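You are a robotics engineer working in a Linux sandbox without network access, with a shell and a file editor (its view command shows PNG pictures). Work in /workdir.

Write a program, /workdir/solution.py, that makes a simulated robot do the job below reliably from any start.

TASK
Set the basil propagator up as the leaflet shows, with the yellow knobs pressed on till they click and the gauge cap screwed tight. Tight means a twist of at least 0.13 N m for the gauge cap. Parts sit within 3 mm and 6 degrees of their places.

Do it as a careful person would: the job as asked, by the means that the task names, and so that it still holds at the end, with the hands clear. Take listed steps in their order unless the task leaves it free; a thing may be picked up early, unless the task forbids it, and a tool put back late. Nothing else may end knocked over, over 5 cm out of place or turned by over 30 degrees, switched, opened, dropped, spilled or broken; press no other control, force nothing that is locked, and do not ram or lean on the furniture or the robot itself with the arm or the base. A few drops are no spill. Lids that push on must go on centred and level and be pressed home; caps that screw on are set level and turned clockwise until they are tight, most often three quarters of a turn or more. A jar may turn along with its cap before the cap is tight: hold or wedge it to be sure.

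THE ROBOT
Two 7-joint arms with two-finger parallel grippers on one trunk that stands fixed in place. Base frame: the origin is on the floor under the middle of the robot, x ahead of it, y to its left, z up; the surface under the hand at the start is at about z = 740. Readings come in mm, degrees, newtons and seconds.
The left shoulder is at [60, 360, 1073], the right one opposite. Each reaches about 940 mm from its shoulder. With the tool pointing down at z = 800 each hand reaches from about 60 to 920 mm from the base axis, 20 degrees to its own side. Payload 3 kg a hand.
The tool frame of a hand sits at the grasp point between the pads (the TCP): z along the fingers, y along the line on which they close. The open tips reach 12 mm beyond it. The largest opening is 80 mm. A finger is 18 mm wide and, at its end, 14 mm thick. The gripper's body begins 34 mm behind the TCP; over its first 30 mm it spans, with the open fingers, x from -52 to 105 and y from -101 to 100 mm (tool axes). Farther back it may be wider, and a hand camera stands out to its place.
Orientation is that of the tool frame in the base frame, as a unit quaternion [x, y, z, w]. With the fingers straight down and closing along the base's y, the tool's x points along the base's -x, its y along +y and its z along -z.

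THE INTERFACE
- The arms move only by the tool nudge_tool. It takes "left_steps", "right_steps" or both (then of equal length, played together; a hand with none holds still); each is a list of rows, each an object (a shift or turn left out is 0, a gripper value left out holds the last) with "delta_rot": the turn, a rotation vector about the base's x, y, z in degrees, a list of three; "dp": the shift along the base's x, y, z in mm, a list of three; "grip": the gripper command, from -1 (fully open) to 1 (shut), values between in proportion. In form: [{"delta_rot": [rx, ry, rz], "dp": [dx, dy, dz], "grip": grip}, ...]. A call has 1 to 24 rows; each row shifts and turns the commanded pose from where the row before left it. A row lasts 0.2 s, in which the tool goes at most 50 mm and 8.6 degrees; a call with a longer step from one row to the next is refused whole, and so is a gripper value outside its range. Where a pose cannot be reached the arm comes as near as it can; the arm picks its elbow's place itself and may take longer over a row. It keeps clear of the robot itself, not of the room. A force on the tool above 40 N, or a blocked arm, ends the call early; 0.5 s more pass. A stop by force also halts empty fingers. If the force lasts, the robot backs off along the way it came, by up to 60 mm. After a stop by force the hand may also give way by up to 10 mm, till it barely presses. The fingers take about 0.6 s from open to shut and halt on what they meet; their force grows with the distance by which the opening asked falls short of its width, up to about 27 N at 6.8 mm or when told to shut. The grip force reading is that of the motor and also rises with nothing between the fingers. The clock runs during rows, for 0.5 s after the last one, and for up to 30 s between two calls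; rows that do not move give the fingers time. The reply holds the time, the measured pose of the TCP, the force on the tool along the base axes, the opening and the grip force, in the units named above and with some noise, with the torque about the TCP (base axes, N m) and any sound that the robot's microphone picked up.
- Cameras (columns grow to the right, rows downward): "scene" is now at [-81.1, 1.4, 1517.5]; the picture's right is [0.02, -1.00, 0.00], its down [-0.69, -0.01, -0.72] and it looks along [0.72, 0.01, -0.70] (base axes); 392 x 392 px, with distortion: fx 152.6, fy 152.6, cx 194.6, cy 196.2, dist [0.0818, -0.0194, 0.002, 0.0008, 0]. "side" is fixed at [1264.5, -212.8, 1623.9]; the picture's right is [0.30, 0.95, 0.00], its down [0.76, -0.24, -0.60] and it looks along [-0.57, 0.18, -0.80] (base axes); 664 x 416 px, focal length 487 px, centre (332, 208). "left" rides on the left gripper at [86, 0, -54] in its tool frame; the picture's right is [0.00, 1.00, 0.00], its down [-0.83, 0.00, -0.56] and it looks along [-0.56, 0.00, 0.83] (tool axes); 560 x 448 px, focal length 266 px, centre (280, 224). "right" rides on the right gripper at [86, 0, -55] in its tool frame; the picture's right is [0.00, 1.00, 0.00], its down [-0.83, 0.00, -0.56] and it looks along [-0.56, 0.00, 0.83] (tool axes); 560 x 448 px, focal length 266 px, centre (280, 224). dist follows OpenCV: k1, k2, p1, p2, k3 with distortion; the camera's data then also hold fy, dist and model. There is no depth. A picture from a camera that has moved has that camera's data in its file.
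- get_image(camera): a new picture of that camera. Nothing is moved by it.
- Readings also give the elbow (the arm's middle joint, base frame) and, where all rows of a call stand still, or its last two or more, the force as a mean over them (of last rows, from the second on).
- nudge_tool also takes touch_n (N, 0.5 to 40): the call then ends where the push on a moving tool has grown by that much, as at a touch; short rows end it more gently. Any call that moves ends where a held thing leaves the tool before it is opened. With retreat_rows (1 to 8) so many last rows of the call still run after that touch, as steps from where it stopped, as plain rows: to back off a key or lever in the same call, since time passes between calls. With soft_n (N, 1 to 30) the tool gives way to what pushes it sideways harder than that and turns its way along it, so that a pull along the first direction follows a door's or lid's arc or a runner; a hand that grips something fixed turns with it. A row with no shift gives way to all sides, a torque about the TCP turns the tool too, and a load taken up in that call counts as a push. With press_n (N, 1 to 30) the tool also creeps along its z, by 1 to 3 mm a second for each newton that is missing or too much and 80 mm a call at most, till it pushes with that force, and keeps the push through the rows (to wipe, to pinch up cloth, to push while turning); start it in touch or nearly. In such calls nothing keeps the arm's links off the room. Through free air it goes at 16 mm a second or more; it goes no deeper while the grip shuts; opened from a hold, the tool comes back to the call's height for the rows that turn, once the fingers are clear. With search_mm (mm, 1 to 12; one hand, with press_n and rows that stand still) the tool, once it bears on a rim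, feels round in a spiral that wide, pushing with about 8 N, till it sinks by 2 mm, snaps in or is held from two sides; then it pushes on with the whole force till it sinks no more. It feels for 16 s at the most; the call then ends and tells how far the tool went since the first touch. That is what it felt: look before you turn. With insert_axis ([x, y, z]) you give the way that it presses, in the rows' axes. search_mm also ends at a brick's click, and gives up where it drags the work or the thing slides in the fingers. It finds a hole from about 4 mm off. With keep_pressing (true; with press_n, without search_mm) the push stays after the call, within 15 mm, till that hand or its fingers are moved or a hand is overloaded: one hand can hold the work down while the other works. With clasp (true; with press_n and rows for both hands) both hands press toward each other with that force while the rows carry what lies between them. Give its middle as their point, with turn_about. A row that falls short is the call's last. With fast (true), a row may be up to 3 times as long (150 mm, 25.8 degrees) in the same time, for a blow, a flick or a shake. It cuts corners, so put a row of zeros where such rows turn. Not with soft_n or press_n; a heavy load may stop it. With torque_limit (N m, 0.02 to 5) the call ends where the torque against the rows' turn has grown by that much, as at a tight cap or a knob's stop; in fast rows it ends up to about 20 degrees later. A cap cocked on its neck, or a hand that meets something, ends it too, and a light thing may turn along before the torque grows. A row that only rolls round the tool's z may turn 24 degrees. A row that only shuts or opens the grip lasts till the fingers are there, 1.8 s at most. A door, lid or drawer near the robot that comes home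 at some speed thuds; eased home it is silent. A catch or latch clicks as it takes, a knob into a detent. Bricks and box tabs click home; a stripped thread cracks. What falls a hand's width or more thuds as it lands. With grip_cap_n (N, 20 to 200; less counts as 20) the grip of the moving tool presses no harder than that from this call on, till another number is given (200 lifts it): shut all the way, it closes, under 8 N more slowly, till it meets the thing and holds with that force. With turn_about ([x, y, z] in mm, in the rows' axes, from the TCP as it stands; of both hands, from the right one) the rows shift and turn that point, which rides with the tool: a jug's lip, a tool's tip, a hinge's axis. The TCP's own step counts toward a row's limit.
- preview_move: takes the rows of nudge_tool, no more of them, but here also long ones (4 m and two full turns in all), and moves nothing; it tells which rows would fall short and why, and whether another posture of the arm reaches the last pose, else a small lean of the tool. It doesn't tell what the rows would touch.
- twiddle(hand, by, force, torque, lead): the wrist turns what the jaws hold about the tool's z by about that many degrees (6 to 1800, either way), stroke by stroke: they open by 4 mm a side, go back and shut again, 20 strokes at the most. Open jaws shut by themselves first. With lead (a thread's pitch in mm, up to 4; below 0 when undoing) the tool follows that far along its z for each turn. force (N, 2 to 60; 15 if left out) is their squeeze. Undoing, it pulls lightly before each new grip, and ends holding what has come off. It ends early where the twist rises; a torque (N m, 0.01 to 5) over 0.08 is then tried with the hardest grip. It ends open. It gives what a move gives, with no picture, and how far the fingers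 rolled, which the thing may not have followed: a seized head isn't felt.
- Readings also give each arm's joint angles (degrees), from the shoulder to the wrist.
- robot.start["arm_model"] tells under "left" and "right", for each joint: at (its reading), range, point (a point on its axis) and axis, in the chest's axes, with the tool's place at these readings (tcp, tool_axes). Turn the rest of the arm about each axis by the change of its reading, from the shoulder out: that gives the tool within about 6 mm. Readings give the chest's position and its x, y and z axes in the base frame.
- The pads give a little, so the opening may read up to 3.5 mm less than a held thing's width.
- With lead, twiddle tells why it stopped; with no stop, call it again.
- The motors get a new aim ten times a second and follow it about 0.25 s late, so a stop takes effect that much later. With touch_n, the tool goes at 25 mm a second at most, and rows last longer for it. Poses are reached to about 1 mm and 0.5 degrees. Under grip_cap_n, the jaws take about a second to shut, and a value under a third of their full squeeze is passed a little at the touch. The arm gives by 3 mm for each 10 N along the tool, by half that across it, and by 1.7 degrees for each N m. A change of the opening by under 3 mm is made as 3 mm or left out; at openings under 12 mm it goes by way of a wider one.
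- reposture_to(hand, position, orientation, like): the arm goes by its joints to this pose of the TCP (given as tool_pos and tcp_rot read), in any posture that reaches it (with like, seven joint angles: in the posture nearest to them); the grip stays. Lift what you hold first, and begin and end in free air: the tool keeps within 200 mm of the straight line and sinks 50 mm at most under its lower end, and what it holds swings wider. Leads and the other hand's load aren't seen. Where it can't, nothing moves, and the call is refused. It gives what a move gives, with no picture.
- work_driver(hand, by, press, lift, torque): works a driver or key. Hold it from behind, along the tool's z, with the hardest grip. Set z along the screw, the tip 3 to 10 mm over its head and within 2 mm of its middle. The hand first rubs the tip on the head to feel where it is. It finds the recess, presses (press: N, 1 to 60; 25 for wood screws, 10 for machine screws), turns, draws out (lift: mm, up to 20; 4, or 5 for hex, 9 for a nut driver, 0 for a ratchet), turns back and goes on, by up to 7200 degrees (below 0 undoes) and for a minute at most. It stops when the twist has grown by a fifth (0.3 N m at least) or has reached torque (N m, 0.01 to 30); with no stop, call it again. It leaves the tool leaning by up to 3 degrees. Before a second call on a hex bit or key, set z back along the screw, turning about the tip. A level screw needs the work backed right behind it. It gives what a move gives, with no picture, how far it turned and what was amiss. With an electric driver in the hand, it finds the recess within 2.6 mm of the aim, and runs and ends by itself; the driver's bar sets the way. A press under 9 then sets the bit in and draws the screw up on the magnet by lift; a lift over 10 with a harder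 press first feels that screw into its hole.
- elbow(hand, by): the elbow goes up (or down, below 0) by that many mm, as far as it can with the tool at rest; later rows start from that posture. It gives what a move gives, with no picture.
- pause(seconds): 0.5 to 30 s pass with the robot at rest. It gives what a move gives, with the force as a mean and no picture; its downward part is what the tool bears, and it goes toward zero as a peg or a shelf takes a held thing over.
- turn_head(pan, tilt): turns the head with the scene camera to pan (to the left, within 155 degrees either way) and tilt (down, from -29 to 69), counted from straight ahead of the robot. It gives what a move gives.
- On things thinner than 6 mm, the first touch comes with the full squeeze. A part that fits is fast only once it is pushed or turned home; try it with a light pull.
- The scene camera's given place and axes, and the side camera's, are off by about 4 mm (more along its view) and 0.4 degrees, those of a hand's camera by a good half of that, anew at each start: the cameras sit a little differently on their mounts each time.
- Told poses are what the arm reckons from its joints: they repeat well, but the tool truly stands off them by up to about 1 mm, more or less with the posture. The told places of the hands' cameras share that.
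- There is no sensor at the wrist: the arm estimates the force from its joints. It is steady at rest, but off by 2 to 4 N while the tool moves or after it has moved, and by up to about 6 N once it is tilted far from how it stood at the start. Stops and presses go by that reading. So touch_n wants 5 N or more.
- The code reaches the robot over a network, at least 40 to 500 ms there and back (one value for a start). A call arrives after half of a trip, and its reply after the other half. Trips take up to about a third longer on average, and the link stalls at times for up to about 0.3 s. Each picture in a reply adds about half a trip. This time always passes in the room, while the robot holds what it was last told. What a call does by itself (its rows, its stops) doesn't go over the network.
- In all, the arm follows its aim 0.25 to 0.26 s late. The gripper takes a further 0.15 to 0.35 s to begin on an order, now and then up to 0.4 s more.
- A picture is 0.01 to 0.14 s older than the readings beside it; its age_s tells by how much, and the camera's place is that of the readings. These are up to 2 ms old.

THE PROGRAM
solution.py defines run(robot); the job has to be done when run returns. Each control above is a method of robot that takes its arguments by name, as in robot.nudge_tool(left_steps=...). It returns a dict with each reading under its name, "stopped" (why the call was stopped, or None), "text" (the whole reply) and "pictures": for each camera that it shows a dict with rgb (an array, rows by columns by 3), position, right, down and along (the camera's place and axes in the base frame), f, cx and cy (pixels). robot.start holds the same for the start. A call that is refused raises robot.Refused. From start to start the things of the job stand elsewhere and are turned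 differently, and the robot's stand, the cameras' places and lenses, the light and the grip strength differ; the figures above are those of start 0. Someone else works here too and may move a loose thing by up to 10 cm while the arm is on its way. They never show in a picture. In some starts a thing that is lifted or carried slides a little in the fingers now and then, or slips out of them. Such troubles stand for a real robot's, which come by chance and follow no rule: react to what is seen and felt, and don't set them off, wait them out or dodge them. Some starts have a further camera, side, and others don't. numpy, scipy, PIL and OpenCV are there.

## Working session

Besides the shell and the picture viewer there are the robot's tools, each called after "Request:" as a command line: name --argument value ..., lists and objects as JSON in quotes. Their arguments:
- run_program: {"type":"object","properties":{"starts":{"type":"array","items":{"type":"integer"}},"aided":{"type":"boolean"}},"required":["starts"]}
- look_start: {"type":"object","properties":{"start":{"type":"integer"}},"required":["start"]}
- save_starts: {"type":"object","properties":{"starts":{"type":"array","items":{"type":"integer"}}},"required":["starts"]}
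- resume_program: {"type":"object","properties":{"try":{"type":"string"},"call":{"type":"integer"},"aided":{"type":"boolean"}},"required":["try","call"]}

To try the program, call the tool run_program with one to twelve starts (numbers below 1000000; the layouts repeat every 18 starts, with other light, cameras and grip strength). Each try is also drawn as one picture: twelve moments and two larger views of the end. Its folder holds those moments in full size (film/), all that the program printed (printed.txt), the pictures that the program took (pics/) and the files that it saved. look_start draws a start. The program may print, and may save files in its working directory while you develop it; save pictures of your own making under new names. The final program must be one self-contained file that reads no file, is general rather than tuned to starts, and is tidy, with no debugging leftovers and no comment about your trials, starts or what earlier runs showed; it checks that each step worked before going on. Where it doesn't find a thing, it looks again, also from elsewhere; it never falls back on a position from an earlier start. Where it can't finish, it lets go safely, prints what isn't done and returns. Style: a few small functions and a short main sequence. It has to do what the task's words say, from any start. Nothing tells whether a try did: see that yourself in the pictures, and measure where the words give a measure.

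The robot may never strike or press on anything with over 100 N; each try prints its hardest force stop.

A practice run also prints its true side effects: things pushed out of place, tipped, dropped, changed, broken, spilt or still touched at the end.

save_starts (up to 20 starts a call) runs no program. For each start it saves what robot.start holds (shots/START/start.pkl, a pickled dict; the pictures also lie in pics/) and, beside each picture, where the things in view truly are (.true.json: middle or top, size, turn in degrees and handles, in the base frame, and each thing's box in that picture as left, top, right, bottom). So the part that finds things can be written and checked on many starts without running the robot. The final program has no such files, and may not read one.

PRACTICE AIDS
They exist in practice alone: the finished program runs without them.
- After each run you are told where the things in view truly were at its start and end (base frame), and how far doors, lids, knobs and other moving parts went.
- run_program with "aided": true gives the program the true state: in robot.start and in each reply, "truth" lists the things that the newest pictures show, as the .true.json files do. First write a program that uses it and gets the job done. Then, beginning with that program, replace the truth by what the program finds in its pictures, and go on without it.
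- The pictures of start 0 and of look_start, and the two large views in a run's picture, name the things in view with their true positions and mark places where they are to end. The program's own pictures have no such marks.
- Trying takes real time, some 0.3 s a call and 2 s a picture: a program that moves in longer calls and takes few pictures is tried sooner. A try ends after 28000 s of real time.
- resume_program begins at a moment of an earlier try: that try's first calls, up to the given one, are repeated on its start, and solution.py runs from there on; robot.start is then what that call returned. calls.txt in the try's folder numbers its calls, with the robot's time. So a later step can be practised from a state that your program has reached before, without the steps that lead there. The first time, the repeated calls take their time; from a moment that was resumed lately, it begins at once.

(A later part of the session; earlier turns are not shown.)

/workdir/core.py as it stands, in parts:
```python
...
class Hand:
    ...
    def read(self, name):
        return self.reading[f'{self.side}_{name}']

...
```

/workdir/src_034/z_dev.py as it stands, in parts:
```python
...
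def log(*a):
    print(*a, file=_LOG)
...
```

View /workdir/runs/034_start286/film.png

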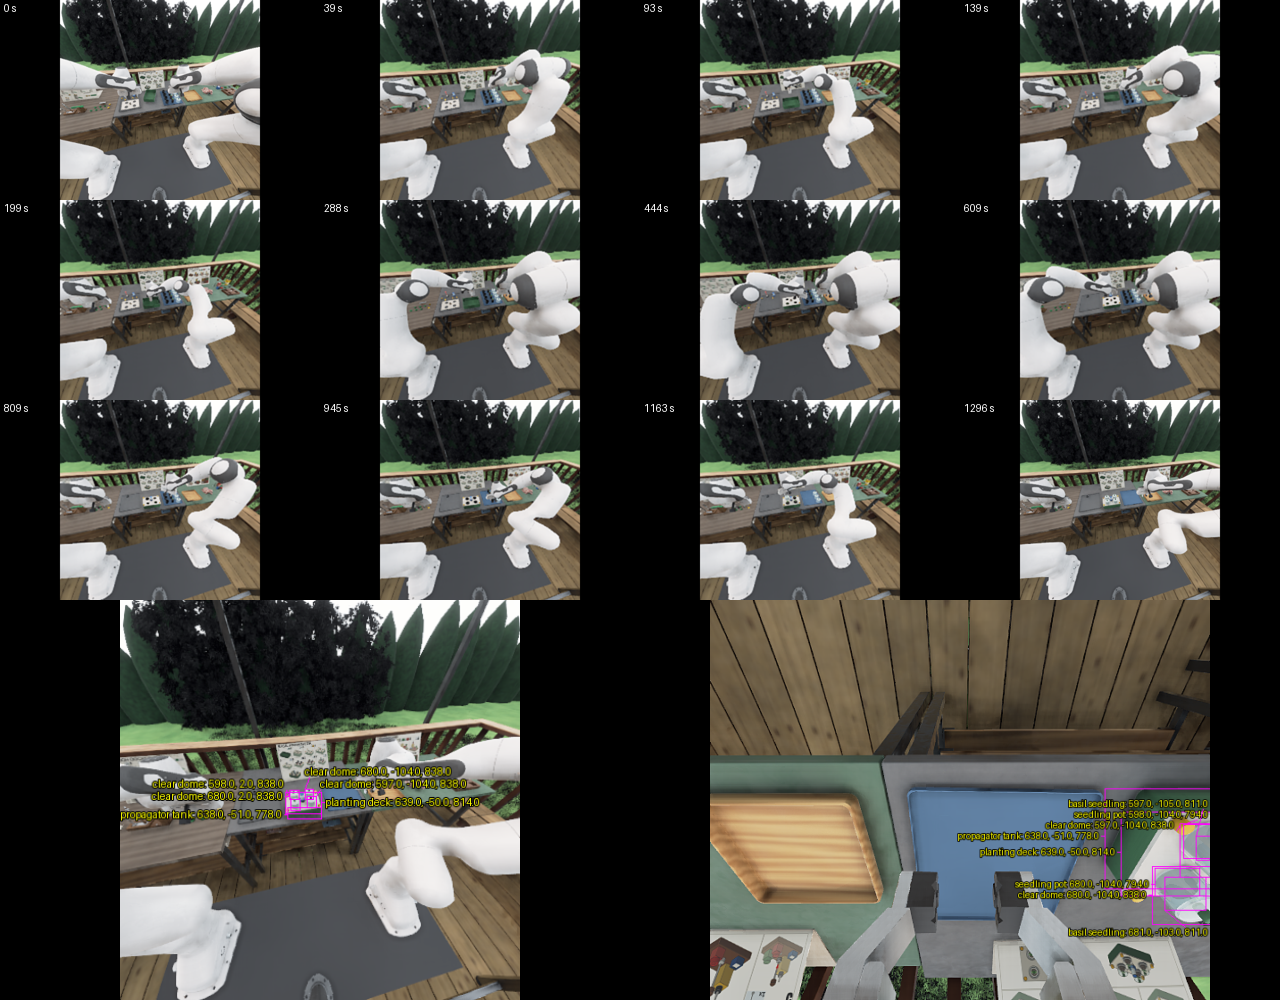

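```bash
cd /workdir; cat tq4.py | head -50; cat x/e12.py; cat ed.py; ls runs | sed 's/_start.*//' | sort | uniq -c | tail -12; du -sh runs; df -h . | tail -1; nproc
```

```text
from tq import *
import re
run,line=sys.argv[1],int(sys.argv[2])
l=open(glob.glob(f'runs/{run}*/log.txt')[0]).readlines()[line-1]; n=int(re.search(r'job(\d+)',l)[1]); name=re.match(r'FETCH (.*?) \[',l)[1]
job,hand=load(run,n); xy=[float(x) for x in l.split('[')[2].split()[:2]]
t=min((t for t in job.loose if t.part.name==name),key=lambda t:apart(t.pose,xy)); print(t.pose,middle(t.part,t.pose),direction(axes_of(t.pose)[:,2]),job.deck, hand.heading(t.pose))
things=job.obstacles(t); pts=obstacle_points(things,t.pose,400)
for lean in range(-40,31,10):
    o=sorted(grasps(hand,t.part,t.pose,lean,things))[::-1][:2]
    for m,g,y in o:
        ax=tool_axes(y,lean); tcp=grasp_point(t.part,t.pose,ax)
        near=min(things,key=lambda q:gap_to(obstacle_points([q],tcp,400),tcp,ax,hold_on(t.part,t.pose)[1]+9))
        print(lean,np.array([m,g,y]),tcp,near.part.name,wrist_fits(hand,tcp,ax,pts),awkwardness(t.part,t.pose,ax,lean), t.part is SEEDLING and gap_to(pts,tcp+sum(swivel(t.pose)),ax,43))

# practice harness: drops parts on purpose to exercise the recovery
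DROP = {'knob': 0.6, 'float': 0.8, 'gauge cap': 0.8, 'pot': 0.2, 'seedling': 0.6, 'dome': 0.5}
CAP_MIN = 50
_rng = np.random.default_rng()
_armed = [False]
_carry, _install, _fetch = carry, install, fetch
_ready = [False]
def fetch(*a):
    r = _fetch(*a); _ready[0] = True
    return r
def carry(job, hand, point, yaw, lean):
    ready, _ready[0] = _ready[0], False
    if ready and _armed[0]:
        _armed[0] = False
        part = hand.held.part
        up = _rng.uniform(60, 100) if part is not FLOAT else 60
        hand.go(hand.tcp + up * UP)
        share = _rng.choice([0, 0, 0.15, 0.3])
        hand.go(np.r_[(hand.tcp + share * (point - hand.tcp))[:2], hand.tcp[2]], hand.yaw, float(np.clip(hand.lean + _rng.choice([-25, -12, 12]), -28, 18)))
        log('DROP', part.name, hand.held.pose)
        hand.load = None
        hand.open_to(hand.opening + 14)
        hand.run([{}] * 5)
        raise Trouble('dropped on purpose')
    return _carry(job, hand, point, yaw, lean)
def install(job, hand, part, offset):
    _armed[0] = _rng.random() < DROP[part.name]
    try:
        _install(job, hand, part, offset)
    except Trouble as t:
        log('GAVE UP', part.name, t); print('GAVE UP', part.name, t)
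        free_hand(job, hand)
        job.fitted.append((part, offset))
        job.loose = [x for x in job.loose if x.part is not part or job.missing(part)]

_fit_parts = fit_parts
_SIDE = 'left' if _rng.random() < 0.4 else 'right'
def fit_parts(job, hand):
    log('SIDE', _SIDE)
    if hand.side != _SIDE:
        return hand.retire()
    _fit_parts(job, hand)

def _truth(hand, what, name):
    r = hand.robot.get_image(camera=hand.side)
    t = [x for x in r.get('truth', []) if name in x['name'] and 'centre' in x and (name != 'seedling' or 'pot' not in x['name'])]
    if t:
        x = min(t, key=lambda x: np.linalg.norm(np.array(x['centre']) - hand.tcp))
        log('TRUTH', what, x['name'], x['centre'], 'tilt', x.get('tilt'), 'size', x['size'], x.get('foot_top_z'))
    cv2.imwrite(f'rel{_N[0]:03d}{what}.png', r['pictures'][hand.side]['rgb'][..., ::-1])
_put, _let_go, _putting = put_down, let_go, [False]
def put_down(job, hand, *a):
    _putting[0] = hand.held.part is SEEDLING
    if _putting[0]: _truth(hand, 'a_picked', 'seedling')
    try:
        return _put(job, hand, *a)
    finally:
        _putting[0] = False
def let_go(hand):
    if not _putting[0] or not hand.load:
        return _let_go(hand)
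    _truth(hand, 'b_down', 'seedling')
    hand.load = None
    hand.open_to(hand.opening + 11)
    _truth(hand, 'c_open', 'seedling')
    hand.go(np.r_[hand.tcp[:2], max(TRAVEL, hand.tcp[2] + 30)], step=20)
    _truth(hand, 'd_up', 'seedling')
def sub(path, old, new, n=1):
    path='src/'+path if not path.startswith(('src/','x/')) else path
    s=open(path).read()
    assert s.count(old)>=1, (path, old)
    s=s.replace(old,new) if n==0 else s.replace(old,new,n)
    open(path,'w').write(s)
def between(path, a, b, new):
    """replace from the start of a up to the start of b (or the end)"""
    path='src/'+path
    s=open(path).read()
    i=s.index(a); j=len(s) if b is None else s.index(b,i+1)
    open(path,'w').write(s[:i]+new+s[j:])
     12 023
      1 024
      1 025
      1 026
      2 027
      1 028
     12 029
     12 030
      8 031
      8 032
      8 033
     12 034
15G	runs
/dev/vda        252G   17G   65G  21% /
2
```

```bash
cd /workdir; cat > t_assign.py <<'E'
import glob,re,ast,numpy as np
from scipy.optimize import linear_sum_assignment
n=bad=bad2=0; marg=[]
for f in sorted(glob.glob('runs/0[23]*_start*/log.txt')):
    L=open(f).read().split('\n')
    for i,l in enumerate(L):
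        if l.startswith('  detect pot v') and L[i+1].startswith('  detect seedling') and L[i+2].startswith('  detect dome'):
            D={k:ast.literal_eval(L[i+j][L[i+j].index('[(') :]) for j,k in enumerate('psd')}
            found=sorted([(m,k,tuple(p[:2])) for k in D for p,m in D[k]],reverse=True)
            def ap(a,b): return np.hypot(a[0]-b[0],a[1]-b[1])
            g=[]
            for m,k,p in found:
                if sum(x[1]==k for x in g)<4 and m>.35 and all(ap(p,x[2])>17 for x in g): g.append((m,k,p))
            spots=[]
            for m,k,p in found:
                if m>.35 and all(ap(p,q)>17 for q in spots): spots.append(p)
            slots='ppppssssdddd'
            T=np.array([[max([m for m,k,p in found if k==s and ap(p,q)<=17 and m>.35],default=0) for q in spots] for s in slots])
            r,c=linear_sum_assignment(T,maximize=True)
            a=[(T[i_,j_],slots[i_],spots[j_]) for i_,j_ in zip(r,c) if T[i_,j_]>0]
            n+=1
            if len(g)<12 or len(a)<12 or {(k,round(p[0]/20)) for _,k,p in g}!={(k,round(p[0]/20)) for _,k,p in a} and any(all(ap(p,q)>8 for _,k2,q in a if k2==k) for _,k,p in g):
                print(f,i,len(g),len(a)); 
                if len(a)<12: print('\n'.join(x[:260] for x in L[i:i+3]))
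print(n)
E
python3 t_assign.py
```

```text
runs/022_start223/log.txt 4 11 12
runs/023_start223/log.txt 38 10 11
  detect pot v[6, 7] [([857.0, -225.0, 744.0, 0.0], 0.75), ([621.0, -202.0, 744.0, 0.0], 0.68), ([778.0, -218.0, 744.0, 0.0], 0.61), ([700.0, -210.0, 744.0, 0.0], 0.6), ([856.0, -308.0, 744.0, 0.0], 0.31), ([695.0, -291.0, 744.0, 0.0], 0.25)]
  detect seedling v[6, 7] [([620.0, -205.0, 744.0, 0.0], 0.73), ([692.0, -293.0, 744.0, 0.0], 0.7), ([697.0, -212.0, 744.0, 0.0], 0.67), ([851.0, -307.0, 744.0, 0.0], 0.64), ([772.0, -300.0, 744.0, 0.0], 0.55), ([852.0, -227.0, 744.0, 0.0], 0.53)]
  detect dome v[6, 7] [([685.0, -379.0, 744.0, 0.0], 0.63), ([606.0, -371.0, 744.0, 0.0], 0.61), ([765.0, -386.0, 744.0, 0.0], 0.59), ([844.0, -394.0, 744.0, 0.0], 0.54), ([767.0, -231.0, 744.0, 0.0], 0.19), ([606.0, -211.0, 744.0, 0.0], 0.15)]
runs/023_start223/log.txt 66 11 11
  detect pot v[10, 11] [([779.0, -217.0, 744.0, 0.0], 0.75), ([857.0, -225.0, 744.0, 0.0], 0.75), ([621.0, -202.0, 744.0, 0.0], 0.72), ([700.0, -210.0, 744.0, 0.0], 0.71), ([855.0, -308.0, 744.0, 0.0], 0.3), ([777.0, -299.0, 744.0, 0.0], 0.26)]
  detect seedling v[10, 11] [([691.0, -293.0, 744.0, 0.0], 0.68), ([697.0, -212.0, 744.0, 0.0], 0.66), ([851.0, -307.0, 744.0, 0.0], 0.65), ([772.0, -300.0, 744.0, 0.0], 0.6), ([620.0, -205.0, 744.0, 0.0], 0.57), ([775.0, -219.0, 744.0, 0.0], 0.53)]
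  detect dome v[10, 11] [([685.0, -379.0, 744.0, 0.0], 0.66), ([606.0, -371.0, 744.0, 0.0], 0.61), ([764.0, -386.0, 744.0, 0.0], 0.6), ([843.0, -394.0, 744.0, 0.0], 0.59), ([934.0, -279.0, 744.0, 0.0], 0.24), ([766.0, -230.0, 744.0, 0.0], 0.18)]
runs/023_start223/log.txt 100 11 11
  detect pot v[14, 15] [([858.0, -225.0, 744.0, 0.0], 0.71), ([778.0, -217.0, 744.0, 0.0], 0.61), ([621.0, -203.0, 744.0, 0.0], 0.6), ([700.0, -210.0, 744.0, 0.0], 0.56), ([856.0, -308.0, 744.0, 0.0], 0.32), ([696.0, -291.0, 744.0, 0.0], 0.28)]
  detect seedling v[14, 15] [([851.0, -307.0, 744.0, 0.0], 0.62), ([697.0, -212.0, 744.0, 0.0], 0.61), ([692.0, -293.0, 744.0, 0.0], 0.6), ([620.0, -205.0, 744.0, 0.0], 0.57), ([772.0, -299.0, 744.0, 0.0], 0.55), ([853.0, -226.0, 744.0, 0.0], 0.51)]
  detect dome v[14, 15] [([686.0, -378.0, 744.0, 0.0], 0.63), ([606.0, -371.0, 744.0, 0.0], 0.61), ([765.0, -386.0, 744.0, 0.0], 0.56), ([844.0, -393.0, 744.0, 0.0], 0.52), ([767.0, -230.0, 744.0, 0.0], 0.2), ([690.0, -224.0, 744.0, 0.0], 0.15)]
runs/023_start232/log.txt 664 10 10
  detect pot v[80, 81] [([763.0, -275.0, 744.0, 0.0], 0.99), ([615.0, -287.0, 744.0, 0.0], 0.95), ([766.0, -357.0, 744.0, 0.0], 0.33), ([846.0, -359.0, 744.0, 0.0], 0.3), ([683.0, -356.0, 744.0, 0.0], 0.22), ([608.0, -355.0, 744.0, 0.0], 0.21)]
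  detect seedling v[80, 81] [([607.0, -354.0, 744.0, 0.0], 0.91), ([762.0, -357.0, 744.0, 0.0], 0.9), ([684.0, -355.0, 744.0, 0.0], 0.87), ([841.0, -358.0, 744.0, 0.0], 0.81), ([761.0, -275.0, 744.0, 0.0], 0.66), ([614.0, -288.0, 744.0, 0.0], 0.46)]
  detect dome v[80, 81] [([605.0, -439.0, 744.0, 0.0], 0.98), ([683.0, -440.0, 744.0, 0.0], 0.98), ([761.0, -442.0, 744.0, 0.0], 0.85), ([838.0, -443.0, 744.0, 0.0], 0.77), ([756.0, -403.0, 744.0, 0.0], 0.2), ([714.0, -449.0, 744.0, 0.0], 0.18)]
runs/030_start253/log.txt 38 11 12
runs/030_start253/log.txt 104 11 12
runs/031_start265/log.txt 74 11 12
runs/034_start286/log.txt 74 11 12
runs/034_start286/log.txt 172 11 12
runs/034_start290/log.txt 38 11 12
runs/034_start290/log.txt 73 10 12
237
```

```bash
cd /workdir; ls runs/034_start286 | grep -v "pkl" ; ls runs/034_start286/film runs/034_start286/pics | head -40; head -5 runs/034_start286/calls.txt; cat summ.py | head -40
```

```text
calls.txt
film
film.png
log.txt
pics
printed.txt
solution.py
runs/034_start286/film:
00_0s.png
01_39s.png
02_93s.png
03_139s.png
04_199s.png
05_288s.png
06_444s.png
07_609s.png
08_809s.png
09_945s.png
10_1163s.png
11_1296s.png

runs/034_start286/pics:
000_left.json
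000_left.png
000_right.json
000_right.png
000_scene.json
000_scene.png
000_side.json
000_side.png
003_left.json
003_left.png
007_left.json
007_left.png
012_left.json
012_left.png
018_left.json
018_left.png
024_left.json
024_left.png
030_right.json
030_right.png
034_right.json
034_right.png
038_right.json
038_right.png
044_right.json
1 1.6 s nudge_tool
2 2.8 s pause
3 3.1 s get_image
4 5.6 s nudge_tool
5 6.8 s pause
import json,glob,pickle,sys
for s in range(18):
    th={}
    for f in glob.glob(f'shots/{s}/pics/*.true.json'):
        for t in json.load(open(f))['things']:
            th[(t['name'],tuple(t['centre']))]=t
    d=pickle.load(open(f'shots/{s}/start.pkl','rb'))
    print('==',s,d['left_tool_pos'],d['right_tool_pos'],d['head pan, tilt'],d['chest position'],list(d['pictures']), d['pictures']['left']['f'],d['pictures']['left']['rgb'].shape)
    for k in sorted(th):
        t=th[k]
        print('  ',t['name'],t['centre'],t['size'],t['yaw'],t['foot_top_z'],{a:b for a,b in t.items() if a not in('name','centre','size','yaw','foot_top_z','box','tilt')} or '')
```

```bash
cd /workdir; grep -h CRASH runs/0[23]*/printed.txt | sort | uniq -c; python3 -m pyflakes --version; python3 -m black --version; python3 -m pycodestyle --version; awk 'length>120 && $0 !~ /log\(/' src/[a-f]_*.py | wc -l; awk 'length>130 && $0 !~ /log\(/' src/[a-f]_*.py | wc -l; cat tq.py
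```

```text
      1 CRASH Refused: row 1 steps farther than a row can; nothing moved
     27 CRASH TimeoutError: practice time is up
      3 CRASH ValueError: max() iterable argument is empty
29
10
import pickle, glob, core, time, sys
from core import *
np.set_printoptions(precision=1,suppress=True,linewidth=170)
core.log=lambda *a: None
core.dump=lambda *a: None
class Fake:
    def __init__(s): s.start=pickle.load(open(sorted(glob.glob('shots/*/start.pkl'))[0],'rb'))
    def preview_move(s,**k): return {'text':'every row is in reach'}
NAMES={p.name:p for p in (KNOB,FLOAT,CAP,POT,SEEDLING,DOME)}
def load(run,n):
    d=pickle.load(open(glob.glob(f'runs/{run}*/job{n:03d}.pkl')[0],'rb')); job=Job(Fake())
    job.loose=[Thing(NAMES[k],p) for k,p in d['loose']]; job.fixed=[Thing(HOLDER,p) for p in d['fixed']]; job.fitted=[(NAMES[k],o) for k,o in d['fitted']]
    job.deck,job.trays=d['deck'],d['trays']; hand=getattr(job,d['side']); hand.reading=d['reading']; hand.yaw,hand.lean=hand.bearing()
    return job,hand
def scene(deck_y=-43, x0=735, fitted=(KNOB,CAP,POT)):
    job=Job(Fake()); job.deck=pose_at(x0-98,deck_y,RIM,90); job.trays={'left':pose_at(x0-15,deck_y+288,TRAY,0),'right':pose_at(x0,deck_y-305,TRAY,0)}
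    job.fitted=[(p,o) for p in fitted for o in SEATS[p]]
    return job
def lying(part,x,y,heading,tilt=None,floor=TRAY):
    return Thing(part,resting(part,turn(*tipped(tilt or part.rests[1],heading)),np.array([x,y,floor])))
if __name__=='__main__':
    for part,x,y,h,tilt,floor in [(DOME,779,-301,180,147,TRAY),(DOME,640,-246,180,147,TRAY),(DOME,860,-249,-90,90,TRAY),(DOME,640,-243,0,90,TRAY),(SEEDLING,600,-229,180,None,TRAY),(SEEDLING,640,-229,0,None,TRAY),
            (SEEDLING,877,-350,90,None,TRAY),(SEEDLING,860,-350,0,None,TRAY),(SEEDLING,860,-350,180,None,TRAY),(SEEDLING,592,-300,90,None,TRAY),(SEEDLING,650,-190,0,None,TABLE),(POT,740,-144,90,None,TABLE),(SEEDLING,700,-380,0,None,TRAY)]:
        job=scene(); hand=job.right; t=lying(part,x,y,h,tilt,floor); job.loose=[t]
        if part is SEEDLING: job.loose+=[Thing(DOME,pose_at(*placed((dx,-83,0),job.trays['right']))) for dx in (-117,-39,39,117)]
        t0=time.time(); plan=plan_pick(job,hand,t,job.deck); oth,_=in_the_way(job,hand,t,job.deck,plan)
        s=plan_shove(job,hand,t) if plan.gap<-3 and not oth else ''
        print(part.name,x,y,h,np.array([plan.merit,plan.gap,plan.lean,plan.pick_yaw]),len(oth),s and (round(s.merit,1),s.stroke is not None and (s.stroke[0],s.stroke[2]-s.stroke[0]),round(s.pick_yaw),s.lean),f'{time.time()-t0:.0f}s')
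python3.13: No module named pyflakes
python3.13: No module named black
python3.13: No module named pycodestyle
```

```bash
cd /workdir; grep -l "CRASH \(ValueError\|Refused\)" runs/0[23]*/printed.txt; for f in $(grep -l "CRASH \(ValueError\|Refused\)" runs/0[23]*/printed.txt); do tail -12 $(dirname $f)/log.txt | grep -A1 "File" | tail -6; done; awk 'length>120 && $0 !~ /log\(/ {print FILENAME":"FNR": "$0}' src/[a-f]_*.py
```

```text
runs/027_start235/printed.txt
runs/029_start237/printed.txt
runs/029_start241/printed.txt
runs/029_start244/printed.txt
    rep = f(*a, **k)
--
    pose, match = locate([view.without(hidden)], part, area, floor)
--
  File "solution.py", line 1353, in locate
    r = _locate(views, part, *a, **k)
  File "solution.py", line 395, in locate
    return max(fits, key=lambda f: evidence(*f))
    pose, match = locate([view.without(hidden)], part, area, floor)
--
  File "solution.py", line 1353, in locate
    r = _locate(views, part, *a, **k)
  File "solution.py", line 395, in locate
    return max(fits, key=lambda f: evidence(*f))
    pose, match = locate([view.without(hidden)], part, area, floor)
--
  File "solution.py", line 1353, in locate
    r = _locate(views, part, *a, **k)
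  File "solution.py", line 395, in locate
    return max(fits, key=lambda f: evidence(*f))
src/b_parts.py:60: FLOAT = Part('float', [Piece('red', [ring(6, 82.5), ring(6, 96), ring(5, 97.5)]), Piece('red', [ring(3, 30), ring(3, 82.5)]),
src/b_parts.py:61:                        Piece('light', [ring(10, 0), ring(10, 25.5), ring(3, 30)])], [(0, 0, 10, 30), (0, 0, 6, 98)], 86.5, 12, (0, 93))
src/b_parts.py:64:                 [(x, y, 2, 8) for x in range(-162, 163, 6) for y in range(-138, 139, 6) if abs(x) > 160 or abs(y) > 136],
src/b_parts.py:69: POT = Part('pot', [Piece('black', [ring(25.1, 33.7), ring(25.1, 44), ring(24, 45)]), Piece('dim', [ring(19.7, 45)], True),
src/b_parts.py:70:                    Piece('black', [ring(18.8, 0), ring(20, 33.7)])], [(0, 0, 25.5, 45)], 34.5, 51, (0, 79, 180), (120, 8, 40))
src/b_parts.py:72: SEEDLING = Part('seedling', [Piece('brown', [ring(14.7, 0.5), ring(16.9, 50)])], [(0, 0, 17, 73)], 41, 34.2, (0, 88), (45, 20, 34.2))
src/b_parts.py:74:                      Piece('light', [ring(29.5, 0), ring(29.5, 45), ring(27, 49)])], [(0, 0, 30, 52), (0, 0, 7, 64)], 53, 14, (0, 90, 149), (120, 2, 59))
src/c_see.py:37:         view.cover([placed(np.vstack([ring(radius + 1, z, x, y) for x, y, radius, top in thing.part.columns for z in (0, top)]), thing.pose)
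src/c_see.py:79:             if cover is not flat and (other is piece and body is not piece.loops[0] or other.colour == piece.colour and not (other.hole or piece.hole)):
src/c_see.py:171:     fits = [fit(views, part, pose, slack, 4 if part.round else 8) for pose in candidates(views, part, z, area, count + 4)]
src/c_see.py:182:     poses = [resting(part, turn(*tipped(tilt, heading)), floor * UP) for heading in range(0, 360 if tilt % 180 else 1, 20)]
src/c_see.py:204:     fits += [fit(views, part, end + pose_at(*shift * (top - foot)), slack, 6) for end in ends for shift in (-0.3, -0.15, 0, 0.15, 0.3)]
src/d_hand.py:215:         [(-60, -60, -270), (60, 60, -150)], [(-53, -18, -90), (-20, 18, -46)], [(72, -15, -88), (107, 15, -51)], [(20, -9, -102), (90, 9, -70)]])
src/d_hand.py:270:     things = [t for t in things if not (t.part is POT and apart(t.pose, pose) < 5 or t.part is TANK and pose[2] > RIM - 40 and upright(pose))]
src/d_hand.py:271:     rims = [t for t in things if t.part is TRAY_RIM or t.part is POT and t.pose[2] > TRAY + 16 and pose[2] > RIM and not upright(pose)]
src/d_hand.py:272:     hard, soft = (obstacle_points(group, pose, 130 + 4 * abs(lean)) for group in ([t for t in things if t not in rims], rims))
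src/d_hand.py:285:             room = min(gap, gap_to(soft, tcp, axes, opening) + 4 * (not thin or abs(axes_of(pose)[:, 2] @ axes[:, 1]) > 0.7))
src/d_hand.py:286:             options.append((min(room, 7) + 0.15 * min(room, 14) - abs(yaw - hand.heading(pose)) / 60 - abs(skew) / 5, gap, yaw))
src/d_hand.py:361:                 yield Plan(merit + min(gap, 8) / 2 - 3 * abs(way @ axes[:, 1]) - abs(lean) / 30, gap, lean, yaw, stroke=stroke)
src/d_hand.py:387:                     merit = -abs(tilt - part.rests[1]) / 5 - abs(abs(foot - hand.heading(spot)) - 60) / 30 - abs(lean) / 50
src/e_job.py:9: ENTRY = {KNOB: 11, FLOAT: 85, CAP: 19, POT: 33, SEEDLING: 40, DOME: 43}     # height over the seat where it may first touch
src/e_job.py:142:     hand.travel(hand.within_reach(np.r_[middle(part, thing.pose)[:2], max(TRAVEL, top + 45)], FINGERS_DOWN, 10), side, 0.0)
src/e_job.py:209:     top = max(obstacle_points(job.obstacles(), spot, width)[:, 2].max(initial=TRAY) for spot in np.linspace(hand.tcp, point, 12))
src/e_job.py:222:     goal = min(goal, goal + pose_at(0, 0, 0, 180), key=lambda pose: abs(hand.tool_for(pose)[1] - hand.heading(pose) + 20))
src/e_job.py:239:     """Set the held part down where its tray has most room and it blocks none of some poses; see how it comes to rest."""
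src/e_job.py:311:     others = [t for t in job.loose if t is not thing and not (t.part is thing.part and upright(t.pose) and upright(thing.pose))]
src/f_steps.py:52:         starts = [pose + [0, 0, 0, 0, *tips] for z in (755, 780, 805) for pose in candidates(views[:1], DECK, z, area, 2)
src/f_steps.py:94:     require(match > 0.5 and abs(deck[2] - RIM) < 2.5 and tilt_of(deck) < 1 and apart(deck, seat) < 5, 'the deck is not down on its studs')
src/f_steps.py:130:     left = ['the deck'] * (job.deck is None) + [f'{len(job.missing(part))} x {part.name}' for part in SEATS if job.missing(part)]
```

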